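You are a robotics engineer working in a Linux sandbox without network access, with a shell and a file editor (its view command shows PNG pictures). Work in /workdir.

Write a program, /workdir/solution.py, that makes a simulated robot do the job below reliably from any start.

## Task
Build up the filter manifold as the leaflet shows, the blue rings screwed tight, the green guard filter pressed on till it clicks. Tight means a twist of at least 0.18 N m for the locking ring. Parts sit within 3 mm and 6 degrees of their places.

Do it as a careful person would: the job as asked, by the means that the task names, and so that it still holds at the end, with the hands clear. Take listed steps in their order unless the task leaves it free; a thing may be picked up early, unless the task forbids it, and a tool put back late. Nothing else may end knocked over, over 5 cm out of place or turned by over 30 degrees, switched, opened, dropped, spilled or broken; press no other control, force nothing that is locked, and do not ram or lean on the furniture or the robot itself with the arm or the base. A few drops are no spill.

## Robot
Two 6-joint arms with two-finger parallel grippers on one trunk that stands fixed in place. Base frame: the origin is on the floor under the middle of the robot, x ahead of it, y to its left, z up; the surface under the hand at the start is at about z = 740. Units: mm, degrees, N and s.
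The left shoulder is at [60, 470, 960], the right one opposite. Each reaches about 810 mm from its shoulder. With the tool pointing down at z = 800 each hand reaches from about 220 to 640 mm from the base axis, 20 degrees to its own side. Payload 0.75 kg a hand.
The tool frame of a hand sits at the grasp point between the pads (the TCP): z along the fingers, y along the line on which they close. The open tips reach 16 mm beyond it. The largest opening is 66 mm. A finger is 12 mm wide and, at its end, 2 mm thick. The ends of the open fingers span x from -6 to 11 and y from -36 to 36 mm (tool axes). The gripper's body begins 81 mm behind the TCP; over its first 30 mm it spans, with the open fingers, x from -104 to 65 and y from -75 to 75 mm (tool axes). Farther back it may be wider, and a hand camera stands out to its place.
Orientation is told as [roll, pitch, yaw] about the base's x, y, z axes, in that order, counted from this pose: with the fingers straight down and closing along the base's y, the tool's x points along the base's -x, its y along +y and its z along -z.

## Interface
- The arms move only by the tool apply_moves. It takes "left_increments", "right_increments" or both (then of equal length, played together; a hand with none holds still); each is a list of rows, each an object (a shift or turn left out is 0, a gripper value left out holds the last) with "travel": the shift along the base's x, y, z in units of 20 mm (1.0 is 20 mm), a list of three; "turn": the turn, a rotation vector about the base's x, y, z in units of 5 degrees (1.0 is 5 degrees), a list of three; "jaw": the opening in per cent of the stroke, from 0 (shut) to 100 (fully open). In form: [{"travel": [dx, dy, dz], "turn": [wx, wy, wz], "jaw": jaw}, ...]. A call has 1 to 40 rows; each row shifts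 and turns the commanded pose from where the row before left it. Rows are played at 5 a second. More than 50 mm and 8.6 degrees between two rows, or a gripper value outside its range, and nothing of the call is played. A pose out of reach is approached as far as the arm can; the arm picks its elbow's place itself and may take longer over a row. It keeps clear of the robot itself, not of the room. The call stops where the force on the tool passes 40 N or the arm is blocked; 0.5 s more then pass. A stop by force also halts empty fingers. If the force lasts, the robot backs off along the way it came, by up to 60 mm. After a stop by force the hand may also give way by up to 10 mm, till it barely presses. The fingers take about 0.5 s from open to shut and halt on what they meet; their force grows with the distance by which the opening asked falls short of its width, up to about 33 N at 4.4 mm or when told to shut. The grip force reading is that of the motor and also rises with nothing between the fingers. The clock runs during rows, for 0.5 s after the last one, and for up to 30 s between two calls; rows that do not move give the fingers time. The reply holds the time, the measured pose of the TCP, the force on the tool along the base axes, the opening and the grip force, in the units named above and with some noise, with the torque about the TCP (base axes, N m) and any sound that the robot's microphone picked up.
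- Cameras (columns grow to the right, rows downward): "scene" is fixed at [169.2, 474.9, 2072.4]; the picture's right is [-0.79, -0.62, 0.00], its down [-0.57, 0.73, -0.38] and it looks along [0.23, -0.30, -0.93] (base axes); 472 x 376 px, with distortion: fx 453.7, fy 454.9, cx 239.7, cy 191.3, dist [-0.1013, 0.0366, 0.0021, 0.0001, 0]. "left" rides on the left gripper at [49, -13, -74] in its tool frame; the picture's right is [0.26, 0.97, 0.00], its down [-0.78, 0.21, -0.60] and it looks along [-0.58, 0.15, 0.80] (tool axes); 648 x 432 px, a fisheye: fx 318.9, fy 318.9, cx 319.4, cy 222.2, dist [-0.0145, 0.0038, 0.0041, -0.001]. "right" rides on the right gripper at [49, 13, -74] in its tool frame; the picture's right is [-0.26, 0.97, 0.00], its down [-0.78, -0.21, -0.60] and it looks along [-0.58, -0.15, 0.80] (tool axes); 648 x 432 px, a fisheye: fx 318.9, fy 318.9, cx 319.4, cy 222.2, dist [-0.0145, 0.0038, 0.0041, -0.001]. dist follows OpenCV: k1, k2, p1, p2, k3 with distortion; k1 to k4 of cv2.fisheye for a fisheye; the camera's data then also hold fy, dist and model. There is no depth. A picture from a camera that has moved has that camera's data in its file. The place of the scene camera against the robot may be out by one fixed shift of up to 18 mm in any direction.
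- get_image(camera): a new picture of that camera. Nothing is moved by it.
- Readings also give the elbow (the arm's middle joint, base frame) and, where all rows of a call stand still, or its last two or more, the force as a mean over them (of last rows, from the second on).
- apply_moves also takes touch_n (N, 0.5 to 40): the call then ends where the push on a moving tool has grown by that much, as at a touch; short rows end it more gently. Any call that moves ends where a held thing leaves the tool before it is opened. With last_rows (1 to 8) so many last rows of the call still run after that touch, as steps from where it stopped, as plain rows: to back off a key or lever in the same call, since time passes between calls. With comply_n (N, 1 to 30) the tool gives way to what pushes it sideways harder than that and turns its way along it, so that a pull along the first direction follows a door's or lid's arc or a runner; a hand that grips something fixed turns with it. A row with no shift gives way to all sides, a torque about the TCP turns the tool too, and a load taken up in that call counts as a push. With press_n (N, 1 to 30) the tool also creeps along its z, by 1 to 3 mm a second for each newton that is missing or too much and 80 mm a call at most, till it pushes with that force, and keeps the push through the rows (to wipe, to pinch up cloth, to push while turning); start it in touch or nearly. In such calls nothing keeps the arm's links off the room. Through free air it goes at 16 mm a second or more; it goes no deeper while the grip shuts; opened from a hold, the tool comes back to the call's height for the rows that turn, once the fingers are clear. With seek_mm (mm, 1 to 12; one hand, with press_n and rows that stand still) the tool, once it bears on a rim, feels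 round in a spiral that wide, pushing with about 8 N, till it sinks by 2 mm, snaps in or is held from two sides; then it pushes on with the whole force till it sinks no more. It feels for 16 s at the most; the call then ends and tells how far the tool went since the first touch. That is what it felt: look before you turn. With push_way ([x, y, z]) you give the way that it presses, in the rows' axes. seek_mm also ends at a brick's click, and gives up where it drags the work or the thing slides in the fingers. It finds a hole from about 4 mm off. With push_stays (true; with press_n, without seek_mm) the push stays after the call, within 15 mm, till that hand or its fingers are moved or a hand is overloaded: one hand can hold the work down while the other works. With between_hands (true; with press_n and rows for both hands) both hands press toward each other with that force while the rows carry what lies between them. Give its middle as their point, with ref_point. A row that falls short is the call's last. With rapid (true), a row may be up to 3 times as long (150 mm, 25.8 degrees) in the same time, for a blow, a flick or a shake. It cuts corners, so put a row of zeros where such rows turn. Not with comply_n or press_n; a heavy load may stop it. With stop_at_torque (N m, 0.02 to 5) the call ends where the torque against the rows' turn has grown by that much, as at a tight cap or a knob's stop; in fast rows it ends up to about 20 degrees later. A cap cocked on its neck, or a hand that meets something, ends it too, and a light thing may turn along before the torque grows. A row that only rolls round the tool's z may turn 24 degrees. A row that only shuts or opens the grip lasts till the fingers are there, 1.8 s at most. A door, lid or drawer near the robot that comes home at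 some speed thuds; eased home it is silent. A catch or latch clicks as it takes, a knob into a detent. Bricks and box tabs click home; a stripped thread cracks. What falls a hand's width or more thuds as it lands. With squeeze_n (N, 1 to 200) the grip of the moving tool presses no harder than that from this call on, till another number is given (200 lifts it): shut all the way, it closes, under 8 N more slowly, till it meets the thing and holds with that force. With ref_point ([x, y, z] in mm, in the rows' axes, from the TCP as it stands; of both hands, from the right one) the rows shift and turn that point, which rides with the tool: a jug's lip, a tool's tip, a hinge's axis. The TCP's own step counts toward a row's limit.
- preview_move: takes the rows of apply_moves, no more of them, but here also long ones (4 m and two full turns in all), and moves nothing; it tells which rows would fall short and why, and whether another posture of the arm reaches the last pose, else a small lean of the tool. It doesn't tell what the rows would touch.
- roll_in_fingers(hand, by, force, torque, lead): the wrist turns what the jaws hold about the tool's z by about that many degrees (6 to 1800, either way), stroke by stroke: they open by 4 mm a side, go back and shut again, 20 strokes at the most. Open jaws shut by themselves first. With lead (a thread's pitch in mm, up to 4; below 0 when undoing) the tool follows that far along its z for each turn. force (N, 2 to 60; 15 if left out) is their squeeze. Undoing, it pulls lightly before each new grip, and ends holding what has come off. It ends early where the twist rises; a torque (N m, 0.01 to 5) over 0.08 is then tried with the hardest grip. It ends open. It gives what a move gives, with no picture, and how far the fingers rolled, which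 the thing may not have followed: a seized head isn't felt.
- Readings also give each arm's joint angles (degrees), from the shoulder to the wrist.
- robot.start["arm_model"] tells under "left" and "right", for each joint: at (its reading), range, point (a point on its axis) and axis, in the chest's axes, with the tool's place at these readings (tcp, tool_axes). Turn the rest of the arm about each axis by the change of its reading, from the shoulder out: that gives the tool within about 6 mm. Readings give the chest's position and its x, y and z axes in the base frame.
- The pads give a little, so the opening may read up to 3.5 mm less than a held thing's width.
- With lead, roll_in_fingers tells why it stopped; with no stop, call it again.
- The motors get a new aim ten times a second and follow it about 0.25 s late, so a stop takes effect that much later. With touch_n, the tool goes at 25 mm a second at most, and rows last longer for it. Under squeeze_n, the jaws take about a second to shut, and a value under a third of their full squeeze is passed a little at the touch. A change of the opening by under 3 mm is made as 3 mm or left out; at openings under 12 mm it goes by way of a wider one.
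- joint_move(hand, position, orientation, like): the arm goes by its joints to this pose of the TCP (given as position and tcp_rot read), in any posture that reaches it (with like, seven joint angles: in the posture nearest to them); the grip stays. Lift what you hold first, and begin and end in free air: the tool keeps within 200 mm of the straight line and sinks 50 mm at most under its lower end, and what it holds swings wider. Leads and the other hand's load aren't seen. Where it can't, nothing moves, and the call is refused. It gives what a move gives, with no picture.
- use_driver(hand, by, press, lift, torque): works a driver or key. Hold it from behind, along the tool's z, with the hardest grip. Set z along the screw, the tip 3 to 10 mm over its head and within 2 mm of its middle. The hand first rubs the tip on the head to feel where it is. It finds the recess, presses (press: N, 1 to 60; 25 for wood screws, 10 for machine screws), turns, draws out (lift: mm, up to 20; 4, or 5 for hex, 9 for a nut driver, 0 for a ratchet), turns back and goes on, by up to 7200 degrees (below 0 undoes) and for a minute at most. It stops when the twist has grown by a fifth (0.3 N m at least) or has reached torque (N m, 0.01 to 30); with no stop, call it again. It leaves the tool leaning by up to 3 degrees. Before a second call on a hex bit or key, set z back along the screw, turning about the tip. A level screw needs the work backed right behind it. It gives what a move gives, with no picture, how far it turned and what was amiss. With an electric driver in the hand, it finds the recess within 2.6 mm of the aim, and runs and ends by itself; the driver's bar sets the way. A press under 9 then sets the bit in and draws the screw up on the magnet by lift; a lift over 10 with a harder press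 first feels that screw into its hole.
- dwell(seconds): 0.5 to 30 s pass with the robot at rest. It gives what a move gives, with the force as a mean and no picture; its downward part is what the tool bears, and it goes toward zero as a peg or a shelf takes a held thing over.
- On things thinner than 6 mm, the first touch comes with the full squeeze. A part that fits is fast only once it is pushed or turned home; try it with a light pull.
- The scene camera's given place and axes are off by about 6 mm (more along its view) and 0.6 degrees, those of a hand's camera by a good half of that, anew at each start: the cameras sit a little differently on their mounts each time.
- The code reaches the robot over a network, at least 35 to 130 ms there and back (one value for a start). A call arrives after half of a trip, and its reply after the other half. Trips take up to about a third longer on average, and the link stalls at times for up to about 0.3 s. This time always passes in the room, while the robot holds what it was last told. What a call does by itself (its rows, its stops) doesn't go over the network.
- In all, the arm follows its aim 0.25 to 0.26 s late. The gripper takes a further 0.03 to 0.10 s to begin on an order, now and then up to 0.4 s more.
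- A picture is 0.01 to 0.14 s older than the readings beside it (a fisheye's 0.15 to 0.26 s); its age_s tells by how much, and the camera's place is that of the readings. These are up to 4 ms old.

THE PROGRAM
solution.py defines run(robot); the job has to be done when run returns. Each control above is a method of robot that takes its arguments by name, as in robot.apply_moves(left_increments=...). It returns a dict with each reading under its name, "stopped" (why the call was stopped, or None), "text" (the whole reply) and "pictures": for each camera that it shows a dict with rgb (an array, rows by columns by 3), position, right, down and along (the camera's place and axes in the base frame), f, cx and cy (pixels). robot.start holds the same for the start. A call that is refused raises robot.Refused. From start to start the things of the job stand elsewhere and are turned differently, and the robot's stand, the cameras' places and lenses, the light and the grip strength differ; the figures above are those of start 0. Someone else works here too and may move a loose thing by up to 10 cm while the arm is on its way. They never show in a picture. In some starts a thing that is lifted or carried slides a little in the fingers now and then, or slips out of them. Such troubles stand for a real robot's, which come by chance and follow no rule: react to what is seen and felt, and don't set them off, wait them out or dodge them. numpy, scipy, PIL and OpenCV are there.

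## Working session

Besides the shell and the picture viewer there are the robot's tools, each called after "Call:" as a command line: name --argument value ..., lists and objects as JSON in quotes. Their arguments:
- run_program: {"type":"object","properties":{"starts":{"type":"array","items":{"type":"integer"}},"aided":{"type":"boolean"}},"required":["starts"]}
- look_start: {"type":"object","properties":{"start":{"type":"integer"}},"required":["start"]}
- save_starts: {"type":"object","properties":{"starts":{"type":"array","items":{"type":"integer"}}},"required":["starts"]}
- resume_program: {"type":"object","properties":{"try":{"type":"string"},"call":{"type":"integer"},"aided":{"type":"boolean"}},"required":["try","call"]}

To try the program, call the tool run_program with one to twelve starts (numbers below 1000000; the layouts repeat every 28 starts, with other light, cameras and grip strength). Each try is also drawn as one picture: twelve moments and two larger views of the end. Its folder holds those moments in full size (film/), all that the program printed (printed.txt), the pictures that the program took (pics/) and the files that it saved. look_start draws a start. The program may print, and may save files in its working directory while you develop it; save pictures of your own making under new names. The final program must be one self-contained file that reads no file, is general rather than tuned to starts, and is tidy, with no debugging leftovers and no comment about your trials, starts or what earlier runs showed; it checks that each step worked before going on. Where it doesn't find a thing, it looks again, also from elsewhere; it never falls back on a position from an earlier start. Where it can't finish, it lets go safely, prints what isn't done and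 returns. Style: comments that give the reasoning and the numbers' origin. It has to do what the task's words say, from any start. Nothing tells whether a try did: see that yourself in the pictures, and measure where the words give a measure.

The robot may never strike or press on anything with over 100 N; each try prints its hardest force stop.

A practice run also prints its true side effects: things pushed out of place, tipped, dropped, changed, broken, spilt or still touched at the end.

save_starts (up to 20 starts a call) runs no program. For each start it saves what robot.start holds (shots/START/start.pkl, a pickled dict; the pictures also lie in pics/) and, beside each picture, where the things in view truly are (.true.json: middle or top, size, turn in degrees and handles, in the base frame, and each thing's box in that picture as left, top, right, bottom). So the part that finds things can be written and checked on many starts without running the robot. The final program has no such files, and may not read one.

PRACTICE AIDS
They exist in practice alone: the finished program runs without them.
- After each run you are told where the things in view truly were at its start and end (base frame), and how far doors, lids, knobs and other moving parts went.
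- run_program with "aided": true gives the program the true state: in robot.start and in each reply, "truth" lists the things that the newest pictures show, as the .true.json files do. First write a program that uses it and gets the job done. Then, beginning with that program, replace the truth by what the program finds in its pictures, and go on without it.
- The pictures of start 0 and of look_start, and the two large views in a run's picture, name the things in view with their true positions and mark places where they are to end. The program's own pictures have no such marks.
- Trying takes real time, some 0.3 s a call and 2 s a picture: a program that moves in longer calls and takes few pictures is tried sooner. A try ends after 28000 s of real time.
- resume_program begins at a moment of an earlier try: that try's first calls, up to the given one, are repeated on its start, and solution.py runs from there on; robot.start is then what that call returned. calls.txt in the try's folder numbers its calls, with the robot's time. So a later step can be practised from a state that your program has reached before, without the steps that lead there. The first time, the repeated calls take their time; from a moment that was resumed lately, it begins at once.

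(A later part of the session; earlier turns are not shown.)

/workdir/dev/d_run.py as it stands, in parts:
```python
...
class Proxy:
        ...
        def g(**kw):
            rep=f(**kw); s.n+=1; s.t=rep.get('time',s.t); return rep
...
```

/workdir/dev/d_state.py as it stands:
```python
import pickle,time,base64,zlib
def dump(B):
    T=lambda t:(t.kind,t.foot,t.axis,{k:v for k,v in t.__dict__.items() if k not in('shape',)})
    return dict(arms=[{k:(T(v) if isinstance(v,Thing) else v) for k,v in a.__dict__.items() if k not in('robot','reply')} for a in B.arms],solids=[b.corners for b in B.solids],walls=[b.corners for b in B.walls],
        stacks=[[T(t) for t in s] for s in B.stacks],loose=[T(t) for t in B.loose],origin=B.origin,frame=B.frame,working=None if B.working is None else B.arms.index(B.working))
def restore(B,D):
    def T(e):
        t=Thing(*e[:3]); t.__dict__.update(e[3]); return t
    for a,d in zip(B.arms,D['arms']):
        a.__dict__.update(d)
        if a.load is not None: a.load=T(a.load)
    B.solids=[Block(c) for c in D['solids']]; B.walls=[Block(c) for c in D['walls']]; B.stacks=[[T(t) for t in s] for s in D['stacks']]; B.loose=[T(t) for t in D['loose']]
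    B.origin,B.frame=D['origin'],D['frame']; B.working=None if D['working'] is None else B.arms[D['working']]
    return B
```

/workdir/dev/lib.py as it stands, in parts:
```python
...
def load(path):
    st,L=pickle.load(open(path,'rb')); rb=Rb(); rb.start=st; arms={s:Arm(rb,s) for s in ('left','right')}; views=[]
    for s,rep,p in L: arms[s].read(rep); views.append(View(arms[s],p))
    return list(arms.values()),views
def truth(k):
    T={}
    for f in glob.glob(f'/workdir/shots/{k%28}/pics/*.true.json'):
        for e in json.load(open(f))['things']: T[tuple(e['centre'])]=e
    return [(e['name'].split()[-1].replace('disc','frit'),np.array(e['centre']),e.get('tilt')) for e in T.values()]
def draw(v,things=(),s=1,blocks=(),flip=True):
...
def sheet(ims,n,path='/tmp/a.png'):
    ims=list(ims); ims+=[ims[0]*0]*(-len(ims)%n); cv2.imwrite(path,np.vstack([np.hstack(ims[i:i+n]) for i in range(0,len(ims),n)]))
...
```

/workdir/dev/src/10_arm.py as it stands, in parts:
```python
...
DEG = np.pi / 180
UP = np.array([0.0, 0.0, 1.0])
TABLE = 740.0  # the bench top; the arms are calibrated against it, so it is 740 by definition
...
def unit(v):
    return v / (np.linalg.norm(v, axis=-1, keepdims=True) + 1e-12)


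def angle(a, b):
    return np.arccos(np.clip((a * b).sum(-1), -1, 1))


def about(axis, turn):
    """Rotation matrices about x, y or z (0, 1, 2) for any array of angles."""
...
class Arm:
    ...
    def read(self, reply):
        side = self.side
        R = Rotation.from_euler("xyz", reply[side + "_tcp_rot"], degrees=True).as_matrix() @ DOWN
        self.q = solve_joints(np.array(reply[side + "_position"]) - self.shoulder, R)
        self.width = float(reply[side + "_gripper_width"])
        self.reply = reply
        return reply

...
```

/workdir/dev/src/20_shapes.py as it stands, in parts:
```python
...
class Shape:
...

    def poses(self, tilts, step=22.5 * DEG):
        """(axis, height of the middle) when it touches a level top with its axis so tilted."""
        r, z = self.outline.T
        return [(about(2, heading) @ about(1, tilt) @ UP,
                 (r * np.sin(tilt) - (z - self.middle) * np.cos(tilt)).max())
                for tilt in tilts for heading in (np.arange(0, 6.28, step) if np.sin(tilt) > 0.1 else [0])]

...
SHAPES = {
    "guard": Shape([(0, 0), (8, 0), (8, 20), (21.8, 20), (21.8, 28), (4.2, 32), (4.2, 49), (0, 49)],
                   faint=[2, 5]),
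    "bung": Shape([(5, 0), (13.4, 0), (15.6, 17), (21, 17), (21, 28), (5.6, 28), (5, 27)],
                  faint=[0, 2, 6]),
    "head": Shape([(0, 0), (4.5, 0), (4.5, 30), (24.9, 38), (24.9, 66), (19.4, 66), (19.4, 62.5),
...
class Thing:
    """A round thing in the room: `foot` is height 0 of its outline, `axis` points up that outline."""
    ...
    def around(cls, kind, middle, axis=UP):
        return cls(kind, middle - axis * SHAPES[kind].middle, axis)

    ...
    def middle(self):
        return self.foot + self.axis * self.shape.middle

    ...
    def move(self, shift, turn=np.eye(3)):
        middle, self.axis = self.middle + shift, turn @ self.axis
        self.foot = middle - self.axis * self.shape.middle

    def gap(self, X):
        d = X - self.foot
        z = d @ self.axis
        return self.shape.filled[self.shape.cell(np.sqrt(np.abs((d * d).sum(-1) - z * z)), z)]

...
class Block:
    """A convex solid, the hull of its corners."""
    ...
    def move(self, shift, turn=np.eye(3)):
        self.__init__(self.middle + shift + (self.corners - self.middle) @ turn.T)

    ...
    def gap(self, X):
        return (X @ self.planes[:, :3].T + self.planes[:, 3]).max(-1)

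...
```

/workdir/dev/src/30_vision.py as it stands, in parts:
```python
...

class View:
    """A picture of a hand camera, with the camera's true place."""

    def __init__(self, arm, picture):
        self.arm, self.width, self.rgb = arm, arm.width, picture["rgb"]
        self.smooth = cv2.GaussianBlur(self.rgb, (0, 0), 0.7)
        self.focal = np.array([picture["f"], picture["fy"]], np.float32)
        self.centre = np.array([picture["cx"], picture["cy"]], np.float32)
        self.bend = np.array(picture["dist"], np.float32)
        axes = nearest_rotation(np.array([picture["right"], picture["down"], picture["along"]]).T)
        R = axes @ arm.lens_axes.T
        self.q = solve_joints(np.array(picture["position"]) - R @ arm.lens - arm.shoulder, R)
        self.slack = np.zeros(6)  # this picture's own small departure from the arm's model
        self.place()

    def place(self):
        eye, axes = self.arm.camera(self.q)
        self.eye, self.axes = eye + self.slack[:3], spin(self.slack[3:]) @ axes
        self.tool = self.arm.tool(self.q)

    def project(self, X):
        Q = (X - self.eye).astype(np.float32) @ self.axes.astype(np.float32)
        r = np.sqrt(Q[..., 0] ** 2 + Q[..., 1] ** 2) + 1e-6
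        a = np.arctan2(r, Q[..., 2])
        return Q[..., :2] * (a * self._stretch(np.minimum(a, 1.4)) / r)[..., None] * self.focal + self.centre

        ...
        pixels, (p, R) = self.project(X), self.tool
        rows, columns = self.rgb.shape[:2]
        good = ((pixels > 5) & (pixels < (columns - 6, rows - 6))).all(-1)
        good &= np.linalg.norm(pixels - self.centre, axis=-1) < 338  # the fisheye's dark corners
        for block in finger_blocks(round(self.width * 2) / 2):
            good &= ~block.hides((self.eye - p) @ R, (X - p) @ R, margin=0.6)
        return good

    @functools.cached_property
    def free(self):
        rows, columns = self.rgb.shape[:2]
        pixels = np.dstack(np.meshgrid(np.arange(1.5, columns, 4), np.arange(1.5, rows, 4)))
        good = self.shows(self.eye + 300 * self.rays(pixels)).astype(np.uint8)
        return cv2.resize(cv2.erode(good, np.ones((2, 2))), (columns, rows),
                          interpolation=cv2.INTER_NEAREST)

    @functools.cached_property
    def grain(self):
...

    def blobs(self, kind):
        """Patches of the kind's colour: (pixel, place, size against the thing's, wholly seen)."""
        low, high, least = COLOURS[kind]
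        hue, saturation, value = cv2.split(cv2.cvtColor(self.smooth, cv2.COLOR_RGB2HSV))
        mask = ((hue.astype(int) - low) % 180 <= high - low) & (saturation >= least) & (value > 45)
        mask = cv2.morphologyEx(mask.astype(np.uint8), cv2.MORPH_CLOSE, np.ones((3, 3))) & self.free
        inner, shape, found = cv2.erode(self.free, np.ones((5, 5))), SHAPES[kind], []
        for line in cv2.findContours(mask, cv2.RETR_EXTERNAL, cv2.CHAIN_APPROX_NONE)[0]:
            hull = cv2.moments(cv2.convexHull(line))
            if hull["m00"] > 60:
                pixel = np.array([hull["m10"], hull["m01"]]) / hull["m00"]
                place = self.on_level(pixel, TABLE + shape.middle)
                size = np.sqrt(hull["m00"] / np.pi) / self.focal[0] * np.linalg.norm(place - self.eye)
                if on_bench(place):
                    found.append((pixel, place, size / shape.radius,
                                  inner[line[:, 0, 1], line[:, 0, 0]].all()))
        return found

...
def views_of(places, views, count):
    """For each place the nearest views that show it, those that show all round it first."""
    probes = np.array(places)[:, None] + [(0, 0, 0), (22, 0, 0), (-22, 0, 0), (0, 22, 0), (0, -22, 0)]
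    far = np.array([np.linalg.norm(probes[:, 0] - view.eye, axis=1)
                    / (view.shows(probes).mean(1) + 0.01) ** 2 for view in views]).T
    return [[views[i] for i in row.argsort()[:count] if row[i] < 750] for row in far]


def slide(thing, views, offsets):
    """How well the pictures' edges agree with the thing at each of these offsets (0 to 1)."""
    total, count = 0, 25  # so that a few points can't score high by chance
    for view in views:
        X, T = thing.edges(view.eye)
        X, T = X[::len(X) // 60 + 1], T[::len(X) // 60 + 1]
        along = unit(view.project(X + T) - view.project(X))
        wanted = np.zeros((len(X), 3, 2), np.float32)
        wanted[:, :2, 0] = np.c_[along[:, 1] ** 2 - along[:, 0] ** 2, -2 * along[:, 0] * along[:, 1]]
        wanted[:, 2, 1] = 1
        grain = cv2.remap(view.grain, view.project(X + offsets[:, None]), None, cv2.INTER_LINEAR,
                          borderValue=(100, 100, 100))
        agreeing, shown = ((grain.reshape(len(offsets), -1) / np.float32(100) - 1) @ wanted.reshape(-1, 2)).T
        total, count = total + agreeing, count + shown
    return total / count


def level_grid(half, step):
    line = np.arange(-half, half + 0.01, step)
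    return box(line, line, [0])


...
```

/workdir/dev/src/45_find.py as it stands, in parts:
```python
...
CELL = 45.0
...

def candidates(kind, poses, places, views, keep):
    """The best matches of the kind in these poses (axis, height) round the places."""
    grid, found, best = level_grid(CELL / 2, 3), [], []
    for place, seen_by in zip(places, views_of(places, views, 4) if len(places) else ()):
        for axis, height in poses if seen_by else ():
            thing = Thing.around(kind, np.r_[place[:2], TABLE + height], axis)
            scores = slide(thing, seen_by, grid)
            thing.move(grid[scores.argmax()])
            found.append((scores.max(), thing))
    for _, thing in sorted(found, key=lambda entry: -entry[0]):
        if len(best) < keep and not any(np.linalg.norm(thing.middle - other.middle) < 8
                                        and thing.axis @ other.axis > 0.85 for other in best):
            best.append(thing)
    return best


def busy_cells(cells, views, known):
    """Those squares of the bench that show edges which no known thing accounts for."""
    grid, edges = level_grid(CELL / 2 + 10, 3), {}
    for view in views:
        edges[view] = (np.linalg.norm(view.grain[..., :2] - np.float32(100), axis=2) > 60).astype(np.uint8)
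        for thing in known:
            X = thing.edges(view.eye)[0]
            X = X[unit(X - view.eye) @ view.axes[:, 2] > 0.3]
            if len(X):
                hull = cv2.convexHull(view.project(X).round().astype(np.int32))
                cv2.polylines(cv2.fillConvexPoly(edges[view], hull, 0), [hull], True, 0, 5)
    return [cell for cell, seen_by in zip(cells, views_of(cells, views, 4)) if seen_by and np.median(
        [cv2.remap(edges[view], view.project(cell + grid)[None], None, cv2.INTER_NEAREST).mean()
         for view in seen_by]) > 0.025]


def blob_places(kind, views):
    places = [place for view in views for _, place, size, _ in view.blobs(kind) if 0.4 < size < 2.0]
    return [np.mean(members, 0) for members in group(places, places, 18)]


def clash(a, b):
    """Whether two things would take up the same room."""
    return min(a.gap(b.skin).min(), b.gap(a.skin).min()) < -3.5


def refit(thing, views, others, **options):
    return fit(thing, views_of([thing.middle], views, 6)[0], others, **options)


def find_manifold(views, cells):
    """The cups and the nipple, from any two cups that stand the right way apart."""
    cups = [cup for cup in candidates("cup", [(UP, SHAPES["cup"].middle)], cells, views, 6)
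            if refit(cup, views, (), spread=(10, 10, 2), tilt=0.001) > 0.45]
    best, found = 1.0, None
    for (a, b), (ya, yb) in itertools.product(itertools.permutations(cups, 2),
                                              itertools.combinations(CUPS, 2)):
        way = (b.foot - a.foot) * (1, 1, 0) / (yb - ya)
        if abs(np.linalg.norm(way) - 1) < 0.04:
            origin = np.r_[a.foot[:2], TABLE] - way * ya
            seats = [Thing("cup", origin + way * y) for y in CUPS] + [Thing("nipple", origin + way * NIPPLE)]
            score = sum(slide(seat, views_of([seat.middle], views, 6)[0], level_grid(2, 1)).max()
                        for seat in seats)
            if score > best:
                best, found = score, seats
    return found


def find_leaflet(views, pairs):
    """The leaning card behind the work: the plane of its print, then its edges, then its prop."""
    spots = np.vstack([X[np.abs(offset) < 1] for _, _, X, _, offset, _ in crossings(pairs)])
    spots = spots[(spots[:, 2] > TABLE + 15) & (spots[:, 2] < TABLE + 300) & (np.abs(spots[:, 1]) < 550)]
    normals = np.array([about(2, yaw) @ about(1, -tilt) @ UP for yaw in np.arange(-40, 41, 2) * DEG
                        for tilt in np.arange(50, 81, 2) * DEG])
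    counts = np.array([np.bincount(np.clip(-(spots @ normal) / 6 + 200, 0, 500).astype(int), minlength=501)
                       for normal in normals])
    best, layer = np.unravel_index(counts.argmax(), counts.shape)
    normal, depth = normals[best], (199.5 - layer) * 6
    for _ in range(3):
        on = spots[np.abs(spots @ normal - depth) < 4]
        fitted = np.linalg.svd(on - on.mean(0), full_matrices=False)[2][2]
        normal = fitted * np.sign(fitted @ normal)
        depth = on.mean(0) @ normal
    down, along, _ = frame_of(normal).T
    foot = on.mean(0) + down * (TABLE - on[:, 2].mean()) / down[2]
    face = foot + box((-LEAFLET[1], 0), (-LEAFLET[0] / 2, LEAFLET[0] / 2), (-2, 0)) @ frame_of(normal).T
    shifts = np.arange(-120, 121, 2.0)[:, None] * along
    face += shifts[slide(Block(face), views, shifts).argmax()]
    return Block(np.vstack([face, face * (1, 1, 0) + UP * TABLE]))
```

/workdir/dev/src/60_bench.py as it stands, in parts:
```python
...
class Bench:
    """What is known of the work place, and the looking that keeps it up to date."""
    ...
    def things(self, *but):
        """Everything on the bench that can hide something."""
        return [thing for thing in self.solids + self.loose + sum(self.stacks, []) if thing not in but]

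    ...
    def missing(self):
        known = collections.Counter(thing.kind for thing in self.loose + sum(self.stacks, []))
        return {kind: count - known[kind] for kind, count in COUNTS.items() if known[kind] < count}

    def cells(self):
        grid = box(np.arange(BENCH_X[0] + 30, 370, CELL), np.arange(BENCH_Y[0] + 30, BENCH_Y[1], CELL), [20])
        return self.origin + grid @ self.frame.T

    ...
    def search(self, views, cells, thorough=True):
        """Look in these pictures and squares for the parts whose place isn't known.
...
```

```bash
cd /workdir; awk 'NR%3==0' /tmp/mon.txt | head -20; cat >> dev/lib.py <<'E'
def bench(k,run='033'):
    d=f'/workdir/runs/{run}_start{k}/'; arms,views=load(d+'log.pkl'); E,S=pickle.load(open(d+'cal.pkl','rb'))
    B=restore(Bench(arms[0].robot),pickle.load(open(d+'ck_survey.pkl','rb'))[1]); m=dict(zip(arms,B.arms))
    for v,s in zip(views,S): v.arm=m[v.arm]; v.slack=s; v.place()
    return B,views
LOGS=[32,33,36,37,39,40,43,44,46,47,49,50]
E
cat > /tmp/o.py <<'E'
exec(open('/workdir/dev/lib.py').read())
for k in LOGS:
    B,views=bench(k); t=time.process_time(); busy=busy_cells(B.cells(),views,B.things()); m=B.missing()
    B.search(views,B.cells()); print(k,m,'->',B.missing(),'busy',len(busy),'%.0f s'%(time.process_time()-t),[(np.round(t.middle).astype(int).tolist(),round(angle(t.axis,UP)/DEG),round(t.score,2)) for t in B.loose if t.kind=='head'],[(c.astype(int).tolist(),t) for n,c,t in truth(k) if n=='head'],flush=True)
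E
timeout 570 python3 /tmp/o.py
```

```text
00:16:51 348 3636 1 0.24
00:17:21 674 3310 9 0.15
00:17:51 1027 2957 17 0.31
00:18:21 1435 2548 25 0.30
00:18:51 1788 2196 25 1.68
00:19:21 2091 1892 25 5.04
00:19:52 2235 1749 24 9.26
00:20:22 2163 1820 23 10.23
00:20:52 1193 2791 13 8.53
00:21:22 743 3241 7 6.02
00:21:52 467 3517 1 3.72
32 {'lid': 1} -> {'lid': 1} busy 123 41 s [([566, -51, 773], 0, np.float64(0.7)), ([658, 224, 773], 1, np.float64(0.72)), ([596, 390, 773], 1, np.float64(0.64))] [([655, 222, 773], 0), ([564, -52, 773], 0), ([593, 389, 773], 0)]
33 {} -> {} busy 145 2 s [([346, 253, 773], 1, np.float64(0.75)), ([568, 193, 773], 1, np.float64(0.69)), ([457, 45, 773], 0, np.float64(0.73))] [([454, 46, 773], 0), ([343, 253, 773], 0), ([565, 194, 773], 0)]
36 {'head': 2} -> {} busy 140 29 s [([413, 336, 773], 2, np.float64(0.72)), ([544, 7, 773], 180, np.float64(0.76)), ([651, 297, 773], 179, np.float64(0.73))] [([650, 291, 773], 180), ([413, 334, 773], 0), ([541, 4, 773], 180)]
37 {'head': 1} -> {} busy 128 23 s [([585, -31, 773], 1, np.float64(0.73)), ([612, 96, 773], 1, np.float64(0.74)), ([558, -173, 773], 179, np.float64(0.75))] [([584, -31, 773], 0), ([611, 96, 773], 0), ([557, -172, 773], 180)]
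39 {'head': 1} -> {} busy 139 23 s [([416, 422, 773], 1, np.float64(0.8)), ([631, 331, 772], 1, np.float64(0.75)), ([512, 104, 765], 90, np.float64(0.69))] [([411, 424, 773], 0), ([626, 334, 773], 0), ([508, 106, 765], 90)]
40 {'head': 1} -> {'head': 1} busy 142 49 s [([604, 366, 773], 1, np.float64(0.74)), ([524, 368, 773], 0, np.float64(0.7))] [([522, 367, 773], 0), ([672, 264, 759], 61), ([603, 365, 773], 0)]
43 {'head': 1} -> {'head': 1} busy 141 51 s [([384, -105, 773], 1, np.float64(0.79)), ([298, 393, 773], 1, np.float64(0.71))] [([295, 393, 773], 0), ([451, 197, 765], 90), ([382, -105, 773], 0)]
44 {'head': 3} -> {'head': 2} busy 126 46 s [([395, 132, 765], 90, np.float64(0.77))] [([569, 247, 779], 0), ([632, 89, 765], 90), ([391, 131, 765], 90)]
46 {'head': 2} -> {'head': 2} busy 129 47 s [([455, 0, 773], 0, np.float64(0.74))] [([469, 114, 759], 61), ([555, 382, 773], 0), ([454, 1, 773], 0)]
47 {'head': 1} -> {} busy 138 24 s [([481, 265, 773], 1, np.float64(0.7)), ([517, -90, 773], 1, np.float64(0.72)), ([628, 69, 759], 62, np.float64(0.72))] [([630, 64, 759], 61), ([518, -93, 773], 0), ([486, 262, 773], 0)]
49 {'head': 1} -> {'head': 1} busy 135 44 s [([561, 204, 773], 1, np.float64(0.73)), ([297, 314, 774], 1, np.float64(0.73))] [([348, 253, 765], 89), ([564, 202, 773], 0), ([301, 313, 773], 0)]
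50 {'head': 1} -> {'head': 1} busy 152 53 s [([596, 330, 773], 1, np.float64(0.67)), ([411, 54, 773], 1, np.float64(0.72))] [([599, 331, 773], 0), ([496, 147, 779], 0), ([414, 56, 773], 0)]
```

```bash
cd /workdir; cat > /tmp/o.py <<'E'
exec(open('/workdir/dev/lib.py').read())
ims=[]
for k in LOGS:
    B,views=bench(k); busy=np.array(busy_cells(B.cells(),views,B.things()))
    for n,c,tl in truth(k):
        if n in('head','lid','frit') and min(np.linalg.norm(t.middle-c) for t in B.loose)>12:
            vs=views_of([c],views,4)[0]; best=[]
            for h in np.arange(0,360,7.5)*DEG if 0<tl<180 else [0]:
                t=Thing.around(n,c*1.,about(2,h)@about(1,tl*DEG)@UP); g=level_grid(9,1.5); s=slide(t,vs,g); t.move(g[s.argmax()]); best.append((s.max(),t))
            s,t=max(best,key=lambda e:e[0]); top=np.sort([b[0] for b in best])[::-1][:4]; refit(t,views,B.things(),spread=(5,5,3),tilt=.1)
            print(k,n,c,tl,'slide',top,'fit %.2f'%t.score,t.middle,'busy d %.0f'%np.abs(busy[:,:2]-c[:2]).max(1).min(),'clash',[ (i,round(float(min(t.gap(o.skin).min(),o.gap(t.skin).min())))) for i,o in enumerate(B.things()) if clash(t,o)],[int(np.linalg.norm(v.eye-c)) for v in vs])
            for v in vs[:2]:
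                u=v.project(t.middle[None])[0]; im=draw(v,[t],2,flip=False); ims.append(cv2.getRectSubPix(im,(220,220),tuple(map(float,u*2)))[::-1,::-1].copy()); cv2.putText(ims[-1],str(k),(3,14),0,.5,(0,0,255),1)
sheet(ims,8)
E
python3 /tmp/o.py
```

```text
32 lid [474.  -3. 752.] 0 slide [0.28] fit 0.79 [476.21  -2.46 752.45] busy d 19 clash [] [235, 263, 266, 350]
36 head [650. 291. 773.] 180 slide [0.5] fit 0.73 [650.88 296.68 772.93] busy d 16 clash [] [317, 324, 330, 334]
36 head [541.   4. 773.] 180 slide [0.51] fit 0.77 [543.83   7.22 773.1 ] busy d 20 clash [] [283, 286, 315, 336]
37 head [ 557. -172.  773.] 180 slide [0.56] fit 0.75 [ 558.54 -173.39  773.14] busy d 7 clash [] [234, 288, 306, 328]
37 frit [314. -25. 757.] 0 slide [0.58] fit 0.69 [314.77 -25.62 757.47] busy d 11 clash [] [261, 428, 465, 332]
39 head [508. 106. 765.] 90 slide [0.39 0.32 0.25 0.23] fit 0.67 [512.07 103.51 764.65] busy d 4 clash [] [228, 268, 272, 310]
40 head [672. 264. 759.] 61 slide [0.45 0.38 0.26 0.22] fit 0.77 [673.94 264.95 759.02] busy d 19 clash [] [300, 333, 335, 336]
43 head [451. 197. 765.] 90 slide [0.35 0.28 0.2  0.16] fit 0.64 [453.62 196.82 765.17] busy d 5 clash [] [235, 247, 261, 284]
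44 head [569. 247. 779.] 0 slide [0.51] fit 0.80 [572.06 249.6  778.79] busy d 28 clash [(2, -16)] [240, 248, 277, 286]
44 head [632.  89. 765.] 90 slide [0.33 0.28 0.22 0.16] fit 0.72 [636.45  91.13 764.83] busy d 18 clash [] [301, 306, 336, 349]
44 head [391. 131. 765.] 90 slide [0.51 0.36 0.31 0.23] fit 0.74 [395.25 132.05 765.4 ] busy d 19 clash [] [243, 288, 323, 334]
46 head [469. 114. 759.] 61 slide [0.41 0.39 0.31 0.3 ] fit 0.63 [470.12 113.7  759.29] busy d 14 clash [] [246, 265, 277, 306]
46 head [555. 382. 773.] 0 slide [0.37] fit 0.54 [557.74 381.52 772.67] busy d 9 clash [] [353, 413, 427]
46 frit [265.  -8. 754.] 27 slide [0.61 0.61 0.61 0.61] fit 0.64 [265.41  -8.95 754.52] busy d 36 clash [] [260, 335, 337]
47 head [630.  64. 759.] 61 slide [0.42 0.31 0.28 0.19] fit 0.72 [628.37  68.57 758.8 ] busy d 7 clash [] [305, 317, 339, 356]
49 head [348. 253. 765.] 89 slide [0.42 0.3  0.24 0.18] fit 0.62 [344.56 254.47 764.89] busy d 12 clash [] [211, 265, 275, 283]
50 head [496. 147. 779.] 0 slide [0.49] fit 0.73 [493.36 145.04 778.82] busy d 6 clash [] [246, 286, 289, 289]
```

View /tmp/a.png

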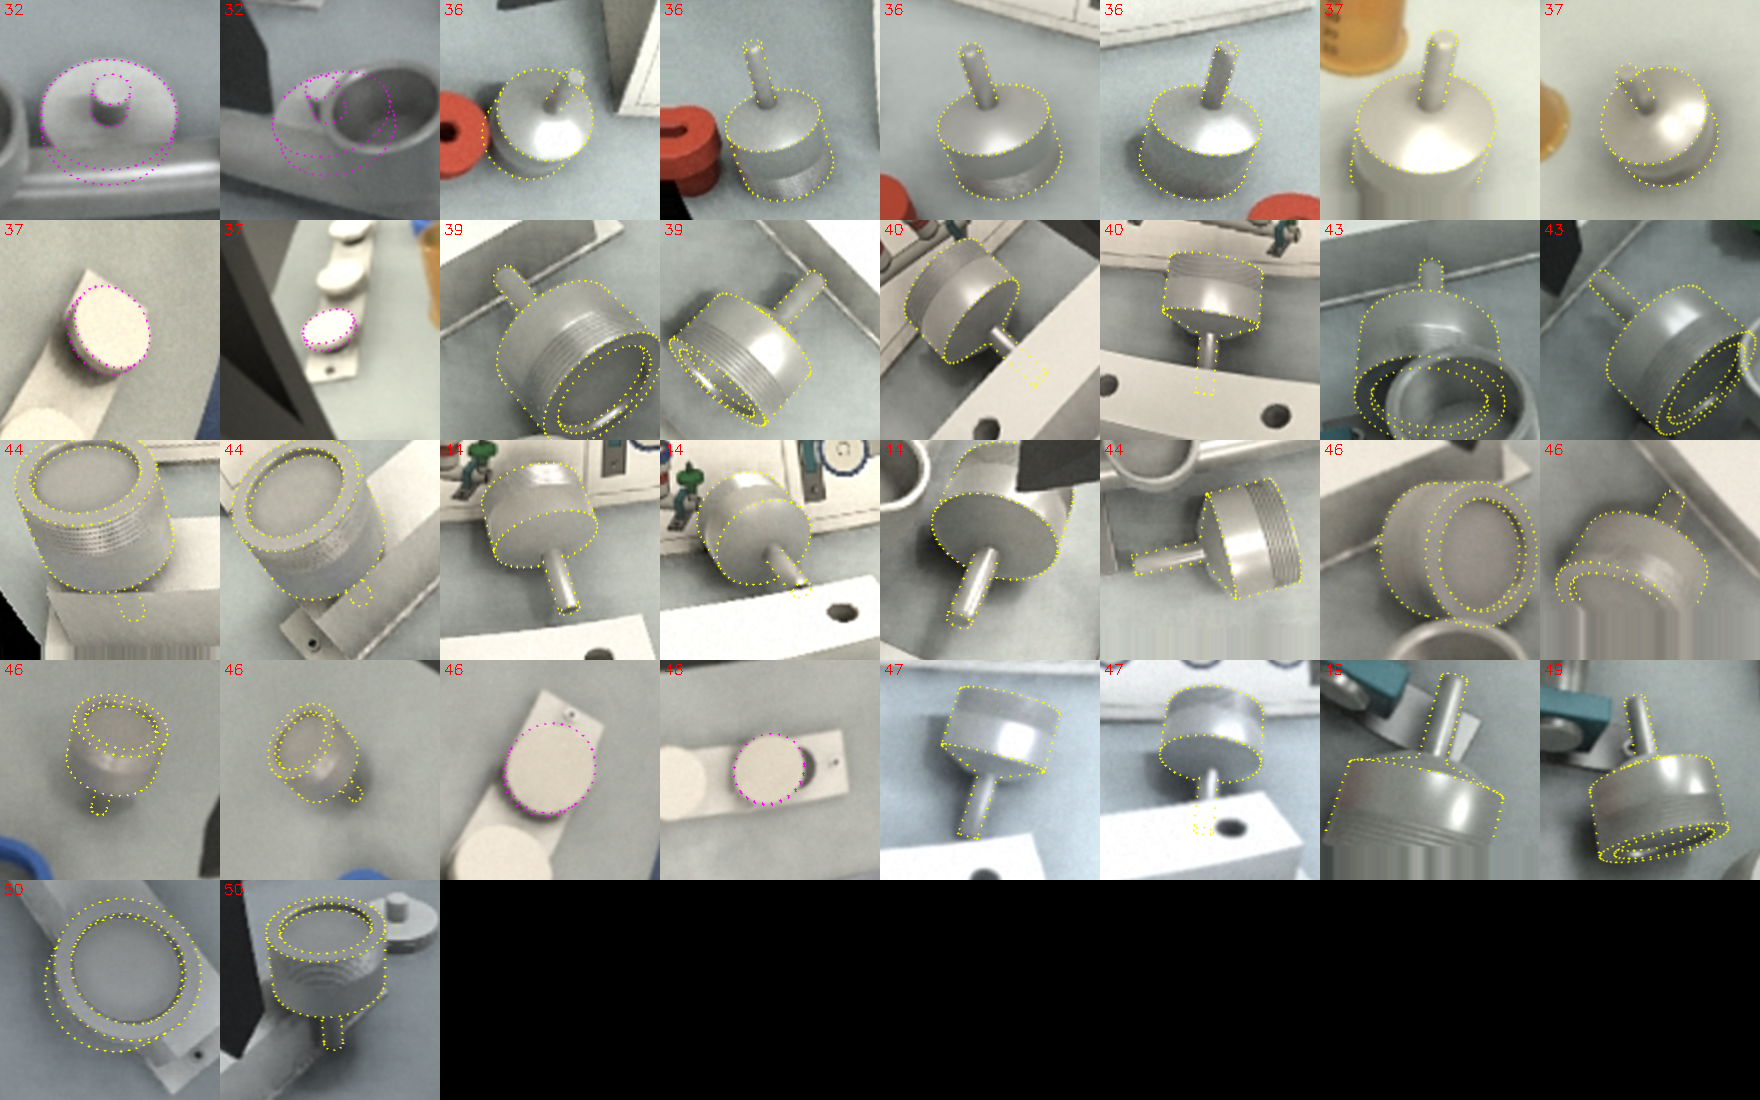

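```bash
cd /workdir; python3 - <<'E'
s=open('dev/src/30_vision.py').read()
a=s.index('    @functools.cached_property\n    def grain'); b=s.index('    def blobs')
s=s[:a]+'''    def grain(self, blur):
        """Per pixel: the edge's direction (as doubled angle) times how clear it is, and `free`.

        They are kept as bytes, 100 standing for 0."""
        if blur not in self.grains:
            image = cv2.GaussianBlur(self.rgb.astype(np.float32), (0, 0), blur)
            gx, gy = cv2.Sobel(image, -1, 1, 0) / 8, cv2.Sobel(image, -1, 0, 1) / 8
            xx, xy, yy = (gx * gx).sum(2), (gx * gy).sum(2), (gy * gy).sum(2)
            noise = max(5.0 / blur ** NB, 5 * np.median((xx + yy)[self.free > 0]))
            weight = self.free / (xx + yy + noise)
            self.grains[blur] = np.uint8(100 * np.dstack([(xx - yy) * weight, 2 * xy * weight, self.free]) + 100.5)
        return self.grains[blur]

'''+s[b:]
s=s.replace('''        self.smooth = cv2.GaussianBlur(self.rgb, (0, 0), 0.7)
''','''        self.smooth, self.grains = cv2.GaussianBlur(self.rgb, (0, 0), 0.7), {}
''')
a=s.index('def slide('); b=s.index('def level_grid')
s=s[:a]+'''def slide(things, views, offsets, blur=1.0, count=48):
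    """How well the pictures' edges agree with each thing at each offset (0 to 1).

    Offsets beyond 25 mm are rough, as the picture is taken to move in step with them."""
    agreeing, shown = 0, count / 2  # so that a few points can't score high by chance
    for view in views:
        edges = [np.hstack(thing.edges(view.eye)) for thing in things]
        X, T = np.hsplit(np.vstack([rows[np.arange(count) * len(rows) // count] for rows in edges]), 2)
        slopes = view.slopes(X).astype(np.float32)
        x, y = unit(np.einsum("nij,nj->ni", slopes, T)).T
        pixels = (np.float32(offsets) @ slopes.reshape(-1, 3).T).reshape(len(offsets), -1, 2) + view.project(X)
        grain = cv2.remap(view.grain(blur), pixels, None, cv2.INTER_NEAREST, borderValue=(100, 100, 100))
        wanted = np.zeros((len(X), 3, 2), np.float32)
        wanted[:, 0, 0], wanted[:, 1, 0], wanted[:, 2, 1] = y * y - x * x, -2 * x * y, 1
        wanted = wanted.reshape(len(things), -1, 2)
        sums = np.float32(grain.reshape(len(offsets), len(things), -1).swapaxes(0, 1)) @ wanted / 100
        sums -= wanted.sum(1, keepdims=True)
        agreeing, shown = agreeing + sums[..., 0], shown + sums[..., 1]
    return agreeing / shown


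'''+s[b:]
s=s.replace("class View:","NB=1.5\nclass View:")
open('dev/src/30_vision.py','w').write(s)
s=open('dev/src/45_find.py').read()
a=s.index('def candidates('); b=s.index('def busy_cells')
s=s[:a]+'''def best_of(found, keep):
    """The (score, thing) pairs that score highest, leaving out near copies."""
    best = []
    for score, thing in sorted(found, key=lambda entry: -entry[0]):
        if len(best) < keep and not any(np.linalg.norm(thing.middle - other.middle) < 9
                                        and thing.axis @ other.axis > 0.9 for _, other in best):
            best.append((score, thing))
    return best


def candidates(kind, poses, places, views, keep, known=()):
    """The best matches of the kind in these poses (axis, height) round the places.

    Blurred edges forgive the coarse steps of the first pass; the second one is sharp."""
    grid, rough, sharp = level_grid(CELL / 2 - 2.5, 5), [], []
    for place, seen_by in zip(places, views_of(places, views, 4)):
        things = [Thing.around(kind, np.r_[place[:2], TABLE + height], axis) for axis, height in poses]
        if seen_by:
            scores = slide(things, seen_by, grid, BL, 32)
            for i in np.argsort(-scores.max(1))[:4]:
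                things[i].move(grid[scores[i].argmax()])
                if all(other.gap(things[i].middle) > 2 for other in known):
                    rough.append((scores[i].max(), things[i]))
    rough, grid = [thing for _, thing in best_of(rough, KP * keep)], level_grid(4.5, 1.5)
    for thing, seen_by in zip(rough, views_of([thing.middle for thing in rough], views, 4)):
        turns = np.radians([-10, -5, 0, 5, 10] if abs(thing.axis[2]) < 0.99 else [0])
        things = [Thing.around(kind, thing.middle, axis) for axis in about(2, turns) @ thing.axis]
        if seen_by:
            scores = slide(things, seen_by, grid)
            i, j = np.unravel_index(scores.argmax(), scores.shape)
            things[i].move(grid[j])
            sharp.append((scores[i, j], things[i]))
    return [thing for _, thing in best_of(sharp, keep)]
BL,KP=2.5,6

'''+s[b:]
s=s.replace("view.grain[..., :2]","view.grain(1.0)[..., :2]")
s=s.replace("slide(seat, views_of","slide([seat], views_of")
s=s.replace('''    shifts = np.arange(-120, 121, 2.0)[:, None] * along
    face += shifts[slide(Block(face), views, shifts).argmax()]''','''    cards = [Block(face + shift * along) for shift in range(-120, 121, 16)]
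    shifts = np.arange(-8, 8, 2.0)[:, None] * along
    best, shift = divmod(slide(cards, views, shifts, count=60).argmax(), len(shifts))
    face = cards[best].corners + shifts[shift]''')
open('dev/src/45_find.py','w').write(s)
s=open('dev/src/30_vision.py').read()
s=s.replace('''    probes = np.array(places)[:, None] +''','''    probes = np.reshape(places, (-1, 1, 3)) +''')
open('dev/src/30_vision.py','w').write(s)
s=open('dev/src/20_shapes.py').read()
s=s.replace("def poses(self, tilts, step=22.5 * DEG)","def poses(self, tilts, step=15 * DEG)")
open('dev/src/20_shapes.py','w').write(s)
E
cat > /tmp/o.py <<'E'
exec(open('/workdir/dev/lib.py').read())
import sys
BL,NB=float(sys.argv[1]),float(sys.argv[2])
for k in [32,36,39,40,43,44,46,47,49,50]:
    B,views=bench(k); busy=busy_cells(B.cells(),views,B.things()); out=[]
    for kind in B.missing():
        T=[c for n,c,tl in truth(k) if n==kind and min(np.linalg.norm(t.middle-c) for t in B.loose)>12]
        sh=SHAPES[kind]; t0=time.process_time(); poses=sh.poses(sh.rests)+[(UP,sh.middle+6)]
        got=[]; bo=best_of
        def best_of(f,n): r=bo(f,200); got.append(r); return r[:n]
        C=candidates(kind,poses,busy,views,8,B.things()); best_of=bo
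        for c in T:
            for g in got:
                r=[i for i,(s,t) in enumerate(g) if np.linalg.norm(t.middle-c)<11]; bad=[s for s,t in g if min(np.linalg.norm(t.middle-c) for c in T)>30]
                out.append('#%d %.2f/%.2f'%(r[0],g[r[0]][0],bad[0]) if r else 'none')
            out.append('|')
        print(k,kind,'%.1f s'%(time.process_time()-t0),*out,flush=True)
E
(python3 /tmp/o.py 2.5 1.5 > /tmp/o1.txt 2>&1 &  python3 /tmp/o.py 1.8 1.5 > /tmp/o2.txt 2>&1; wait); cat /tmp/o1.txt /tmp/o2.txt
```

```text
32 lid 4.8 s #80 0.22/0.48 none |
36 head 5.8 s #4 0.40/0.48 #1 0.50/0.48 | #9 0.31/0.48 #0 0.55/0.48 |
39 head 3.7 s #23 0.31/0.45 #5 0.40/0.44 |
40 head 3.7 s #43 0.25/0.46 #2 0.42/0.46 |
43 head 3.9 s #79 0.20/0.50 none |
44 head 3.5 s #106 0.20/0.52 none | none none | #22 0.32/0.52 #0 0.55/0.47 |
46 head 3.4 s #43 0.24/0.47 #1 0.44/0.47 | #15 0.33/0.47 #6 0.40/0.47 |
47 head 4.1 s #32 0.29/0.49 #2 0.45/0.52 |
49 head 3.3 s #83 0.21/0.50 none |
50 head 5.8 s #27 0.26/0.51 #1 0.52/0.52 |
32 lid 5.1 s #34 0.26/0.47 #10 0.34/0.52 |
36 head 6.2 s #2 0.44/0.47 #1 0.50/0.48 | #7 0.35/0.47 #0 0.55/0.48 |
39 head 3.5 s #15 0.37/0.46 #5 0.40/0.44 |
40 head 3.5 s #34 0.29/0.48 #2 0.42/0.46 |
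43 head 3.8 s #51 0.22/0.49 none |
44 head 3.5 s #84 0.22/0.51 none | #156 0.16/0.51 none | #15 0.35/0.51 #0 0.55/0.47 |
46 head 3.3 s #23 0.30/0.48 #1 0.44/0.47 | #17 0.33/0.48 #11 0.34/0.47 |
47 head 3.9 s #21 0.34/0.49 #2 0.45/0.52 |
49 head 3.4 s #25 0.27/0.49 #3 0.43/0.48 |
50 head 3.9 s #21 0.29/0.51 #1 0.52/0.52 |
```

```bash
cd /workdir; cat > /tmp/o.py <<'E'
exec(open('/workdir/dev/lib.py').read())
BL=1.8; ims=[]
for k in [43,44]:
    B,views=bench(k); busy=busy_cells(B.cells(),views,B.things()); kind='head'
    sh=SHAPES[kind]; poses=sh.poses(sh.rests)+[(UP,sh.middle+6)]; got=[]; bo=best_of
    def best_of(f,n): r=bo(f,200); got.append(r); return r[:n]
    C=candidates(kind,poses,busy,views,8,B.things()); best_of=bo
    for s,t in got[0][:48:3]:
        v=views_of([t.middle],views,4)[0][0]; u=v.project(t.middle[None])[0]; im=draw(v,[t],1.5,flip=False); ims.append(cv2.getRectSubPix(im,(200,200),tuple(map(float,u*1.5)))[::-1,::-1].copy()); cv2.putText(ims[-1],'%.2f %d %d'%(s,*t.middle[:2]),(3,14),0,.5,(0,0,255),1)
sheet(ims,8)
E
python3 /tmp/o.py
```

```text
(no output)
```

View /tmp/a.png

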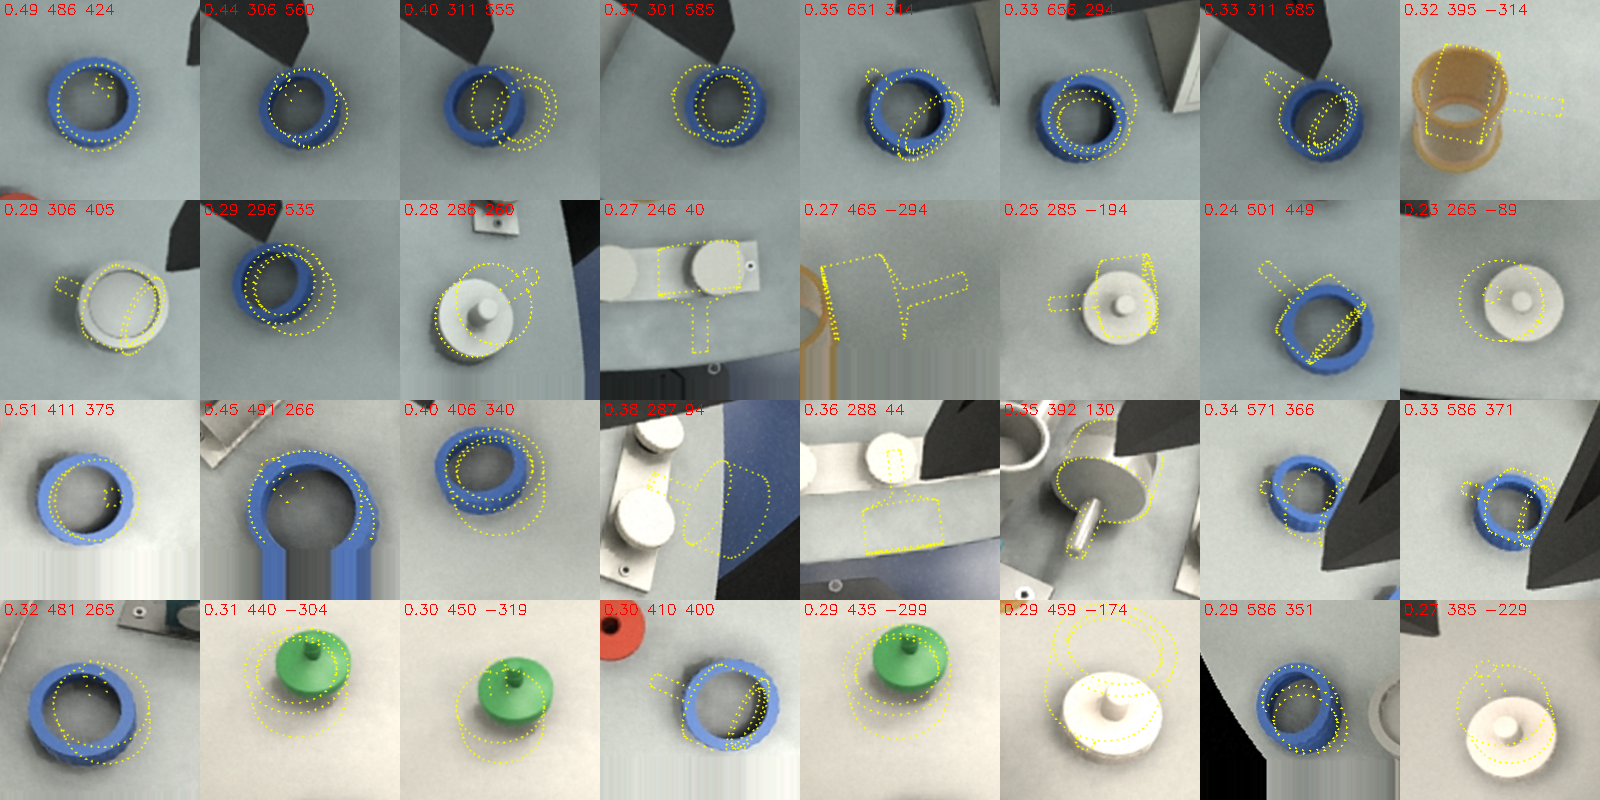

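```bash
cd /workdir; python3 - <<'E'
s=open('dev/src/30_vision.py').read()
a=s.index('    def grain('); b=s.index('    def blobs')
s=s[:a]+'''    def overlook(self, known):
        """From now on `grain` leaves out these things: the round ones whole, of blocks the edges."""
        self.unexplained, self.grains = self.free.copy(), {}
        for thing in known:
            X = thing.edges(self.eye)[0]
            pixels = np.int32(self.project(X[unit(X - self.eye) @ self.axes[:, 2] > 0.3]).round())
            if isinstance(thing, Thing) and len(pixels):
                cv2.fillConvexPoly(self.unexplained, cv2.convexHull(pixels), 0)
            cv2.polylines(self.unexplained, np.stack([pixels, pixels], 1), False, 0, 7)

    def grain(self, blur):
        """Per pixel: the edge's direction (as doubled angle) times how clear it is, and if it counts.

        They are kept as bytes, 100 standing for 0."""
        if blur not in self.grains:
            image = cv2.GaussianBlur(self.rgb.astype(np.float32), (0, 0), blur)
            gx, gy = cv2.Sobel(image, -1, 1, 0) / 8, cv2.Sobel(image, -1, 0, 1) / 8
            xx, xy, yy = (cv2.transform(product, np.ones((1, 3))) for product in (gx * gx, gx * gy, gy * gy))
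            noise = max(5.0 / blur ** NB, 5 * np.median((xx + yy)[::4, ::4][self.free[::4, ::4] > 0]))
            weight = self.unexplained / (xx + yy + noise)
            self.grains[blur] = np.uint8(
                100 * np.dstack([(xx - yy) * weight, 2 * xy * weight, self.unexplained]) + 100.5)
        return self.grains[blur]

'''+s[b:]
s=s.replace('''        self.smooth, self.grains = cv2.GaussianBlur(self.rgb, (0, 0), 0.7), {}
''','''        self.smooth = cv2.GaussianBlur(self.rgb, (0, 0), 0.7)
        self.unexplained, self.grains = None, {}
''')
open('dev/src/30_vision.py','w').write(s)
s=open('dev/src/45_find.py').read()
a=s.index('def busy_cells'); b=s.index('def blob_places')
s=s[:a]+'''def busy_cells(cells, views):
    """Those squares of the bench that show edges which no known thing accounts for."""
    grid = level_grid(CELL / 2 + 10, 3)

    def share(view, cell):
        grain = cv2.remap(view.grain(BL), view.project(cell + grid)[None], None, cv2.INTER_NEAREST,
                          borderValue=(100, 100, 100))[0] / 100 - 1
        return (np.hypot(grain[:, 0], grain[:, 1]) > 0.6).sum() / (grain[:, 2].sum() + 50)

    return [cell for cell, seen_by in zip(cells, views_of(cells, views, 4))
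            if seen_by and np.median([share(view, cell) for view in seen_by]) > BT]
BT=.03

'''+s[b:]
s=s.replace('''                if all(other.gap(things[i].middle) > 2 for other in known):
                    rough.append((scores[i].max(), things[i]))
''','''                rough.append((scores[i].max(), things[i]))
''').replace("keep, known=()):","keep):").replace("BL,KP=2.5,6","BL,KP=1.8,6")
open('dev/src/45_find.py','w').write(s)
E
cat > /tmp/o.py <<'E'
exec(open('/workdir/dev/lib.py').read())
import sys
BL,NB=float(sys.argv[1]),float(sys.argv[2])
for k in [32,36,39,40,43,44,46,47,49,50]:
    B,views=bench(k); t0=time.process_time()
    for v in views: v.overlook(B.things())
    busy=busy_cells(B.cells(),views); out=[]
    for kind in B.missing():
        T=[c for n,c,tl in truth(k) if n==kind and min(np.linalg.norm(t.middle-c) for t in B.loose)>12]
        sh=SHAPES[kind]; poses=sh.poses(sh.rests)+[(UP,sh.middle+6)]
        got=[]; bo=best_of
        def best_of(f,n): r=bo(f,200); got.append(r); return r[:n]
        C=candidates(kind,poses,busy,views,8); best_of=bo
        for c in T:
            for g in got:
                r=[i for i,(s,t) in enumerate(g) if np.linalg.norm(t.middle-c)<11]; bad=[s for s,t in g if min(np.linalg.norm(t.middle-c) for c in T)>30]
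                out.append('#%d %.2f/%.2f'%(r[0],g[r[0]][0],bad[0]) if r else 'none')
            out.append('|')
        print(k,kind,len(busy),'%.1f s'%(time.process_time()-t0),*out,flush=True)
E
(python3 /tmp/o.py 2.5 2 > /tmp/o1.txt 2>&1 &  python3 /tmp/o.py 1.8 1.5 > /tmp/o2.txt 2>&1; wait); cat /tmp/o1.txt /tmp/o2.txt
```

```text
32 lid 207 7.9 s #52 0.34/0.60 none |
36 head 204 6.3 s #1 0.39/0.44 #1 0.49/0.32 | #7 0.32/0.44 #0 0.55/0.32 |
39 head 195 7.6 s #30 0.31/0.46 #2 0.42/0.51 |
40 head 207 7.3 s #47 0.27/0.40 #0 0.48/0.40 |
43 head 197 5.4 s #143 0.20/0.44 none |
44 head 193 6.6 s #83 0.24/0.51 none | none none | #30 0.31/0.51 #0 0.54/0.45 |
46 head 202 7.2 s #35 0.27/0.42 #0 0.47/0.33 | #6 0.33/0.42 #1 0.40/0.33 |
47 head 198 7.0 s #33 0.32/0.47 #0 0.48/0.47 |
49 head 187 5.5 s none none |
50 head 190 7.0 s #30 0.26/0.47 #0 0.47/0.39 |
32 lid 198 6.2 s #30 0.38/0.59 #0 0.55/0.55 |
36 head 205 7.1 s #0 0.43/0.41 #1 0.49/0.31 | #2 0.36/0.41 #0 0.55/0.31 |
39 head 196 6.0 s #8 0.38/0.47 #2 0.42/0.51 |
40 head 204 5.5 s #12 0.33/0.40 #0 0.48/0.42 |
43 head 195 5.4 s #84 0.23/0.44 none |
44 head 188 5.4 s #44 0.28/0.48 #1 0.51/0.45 | none none | #15 0.34/0.48 #0 0.54/0.45 |
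46 head 196 5.9 s #3 0.34/0.40 #0 0.47/0.33 | #4 0.33/0.40 #1 0.34/0.33 |
47 head 197 5.9 s #16 0.36/0.48 #0 0.48/0.47 |
49 head 185 6.2 s #43 0.26/0.42 #2 0.40/0.42 |
50 head 196 7.1 s #18 0.29/0.42 #0 0.47/0.39 |
```

```bash
cd /workdir; cat > /tmp/o2.py <<'E'
exec(open('/workdir/dev/lib.py').read())
BL=1.8; ims=[]
for k in [43,44]:
    B,views=bench(k)
    for v in views: v.overlook(B.things())
    busy=busy_cells(B.cells(),views); kind='head'
    sh=SHAPES[kind]; poses=sh.poses(sh.rests)+[(UP,sh.middle+6)]; got=[]; bo=best_of
    def best_of(f,n): r=bo(f,200); got.append(r); return r[:n]
    C=candidates(kind,poses,busy,views,8); best_of=bo
    for s,t in got[0][:48:3]:
        vs=views_of([t.middle],views,4)[0]; v=vs[0]; u=v.project(t.middle[None])[0]; v.rgb=np.uint8(v.rgb*(.6+.4*v.unexplained[...,None])); im=draw(v,[t],1.5,flip=False); ims.append(cv2.getRectSubPix(im,(200,200),tuple(map(float,u*1.5)))[::-1,::-1].copy()); cv2.putText(ims[-1],'%.2f %d %d n%d'%(s,*t.middle[:2],len(vs)),(3,14),0,.5,(0,0,255),1)
sheet(ims,8)
E
python3 /tmp/o2.py & python3 /tmp/o.py 1.3 1.5; wait
```

```text
32 lid 189 7.9 s #20 0.38/0.57 #0 0.55/0.55 |
36 head 202 7.9 s #0 0.43/0.36 #1 0.49/0.31 | #1 0.37/0.36 #0 0.55/0.31 |
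39 head 195 7.0 s #4 0.41/0.46 #2 0.42/0.48 |
40 head 200 6.2 s #9 0.34/0.40 #0 0.48/0.41 |
43 head 196 6.2 s #61 0.24/0.42 none |
44 head 185 6.3 s #34 0.28/0.44 #1 0.51/0.45 | #100 0.22/0.44 none | #13 0.33/0.44 #0 0.54/0.45 |
46 head 187 5.9 s #1 0.38/0.38 #0 0.47/0.33 | #4 0.33/0.38 #1 0.39/0.33 |
47 head 191 5.8 s #6 0.37/0.48 #0 0.48/0.46 |
49 head 183 5.1 s #14 0.29/0.41 #2 0.40/0.42 |
50 head 197 5.6 s #4 0.32/0.37 #0 0.47/0.39 |
```

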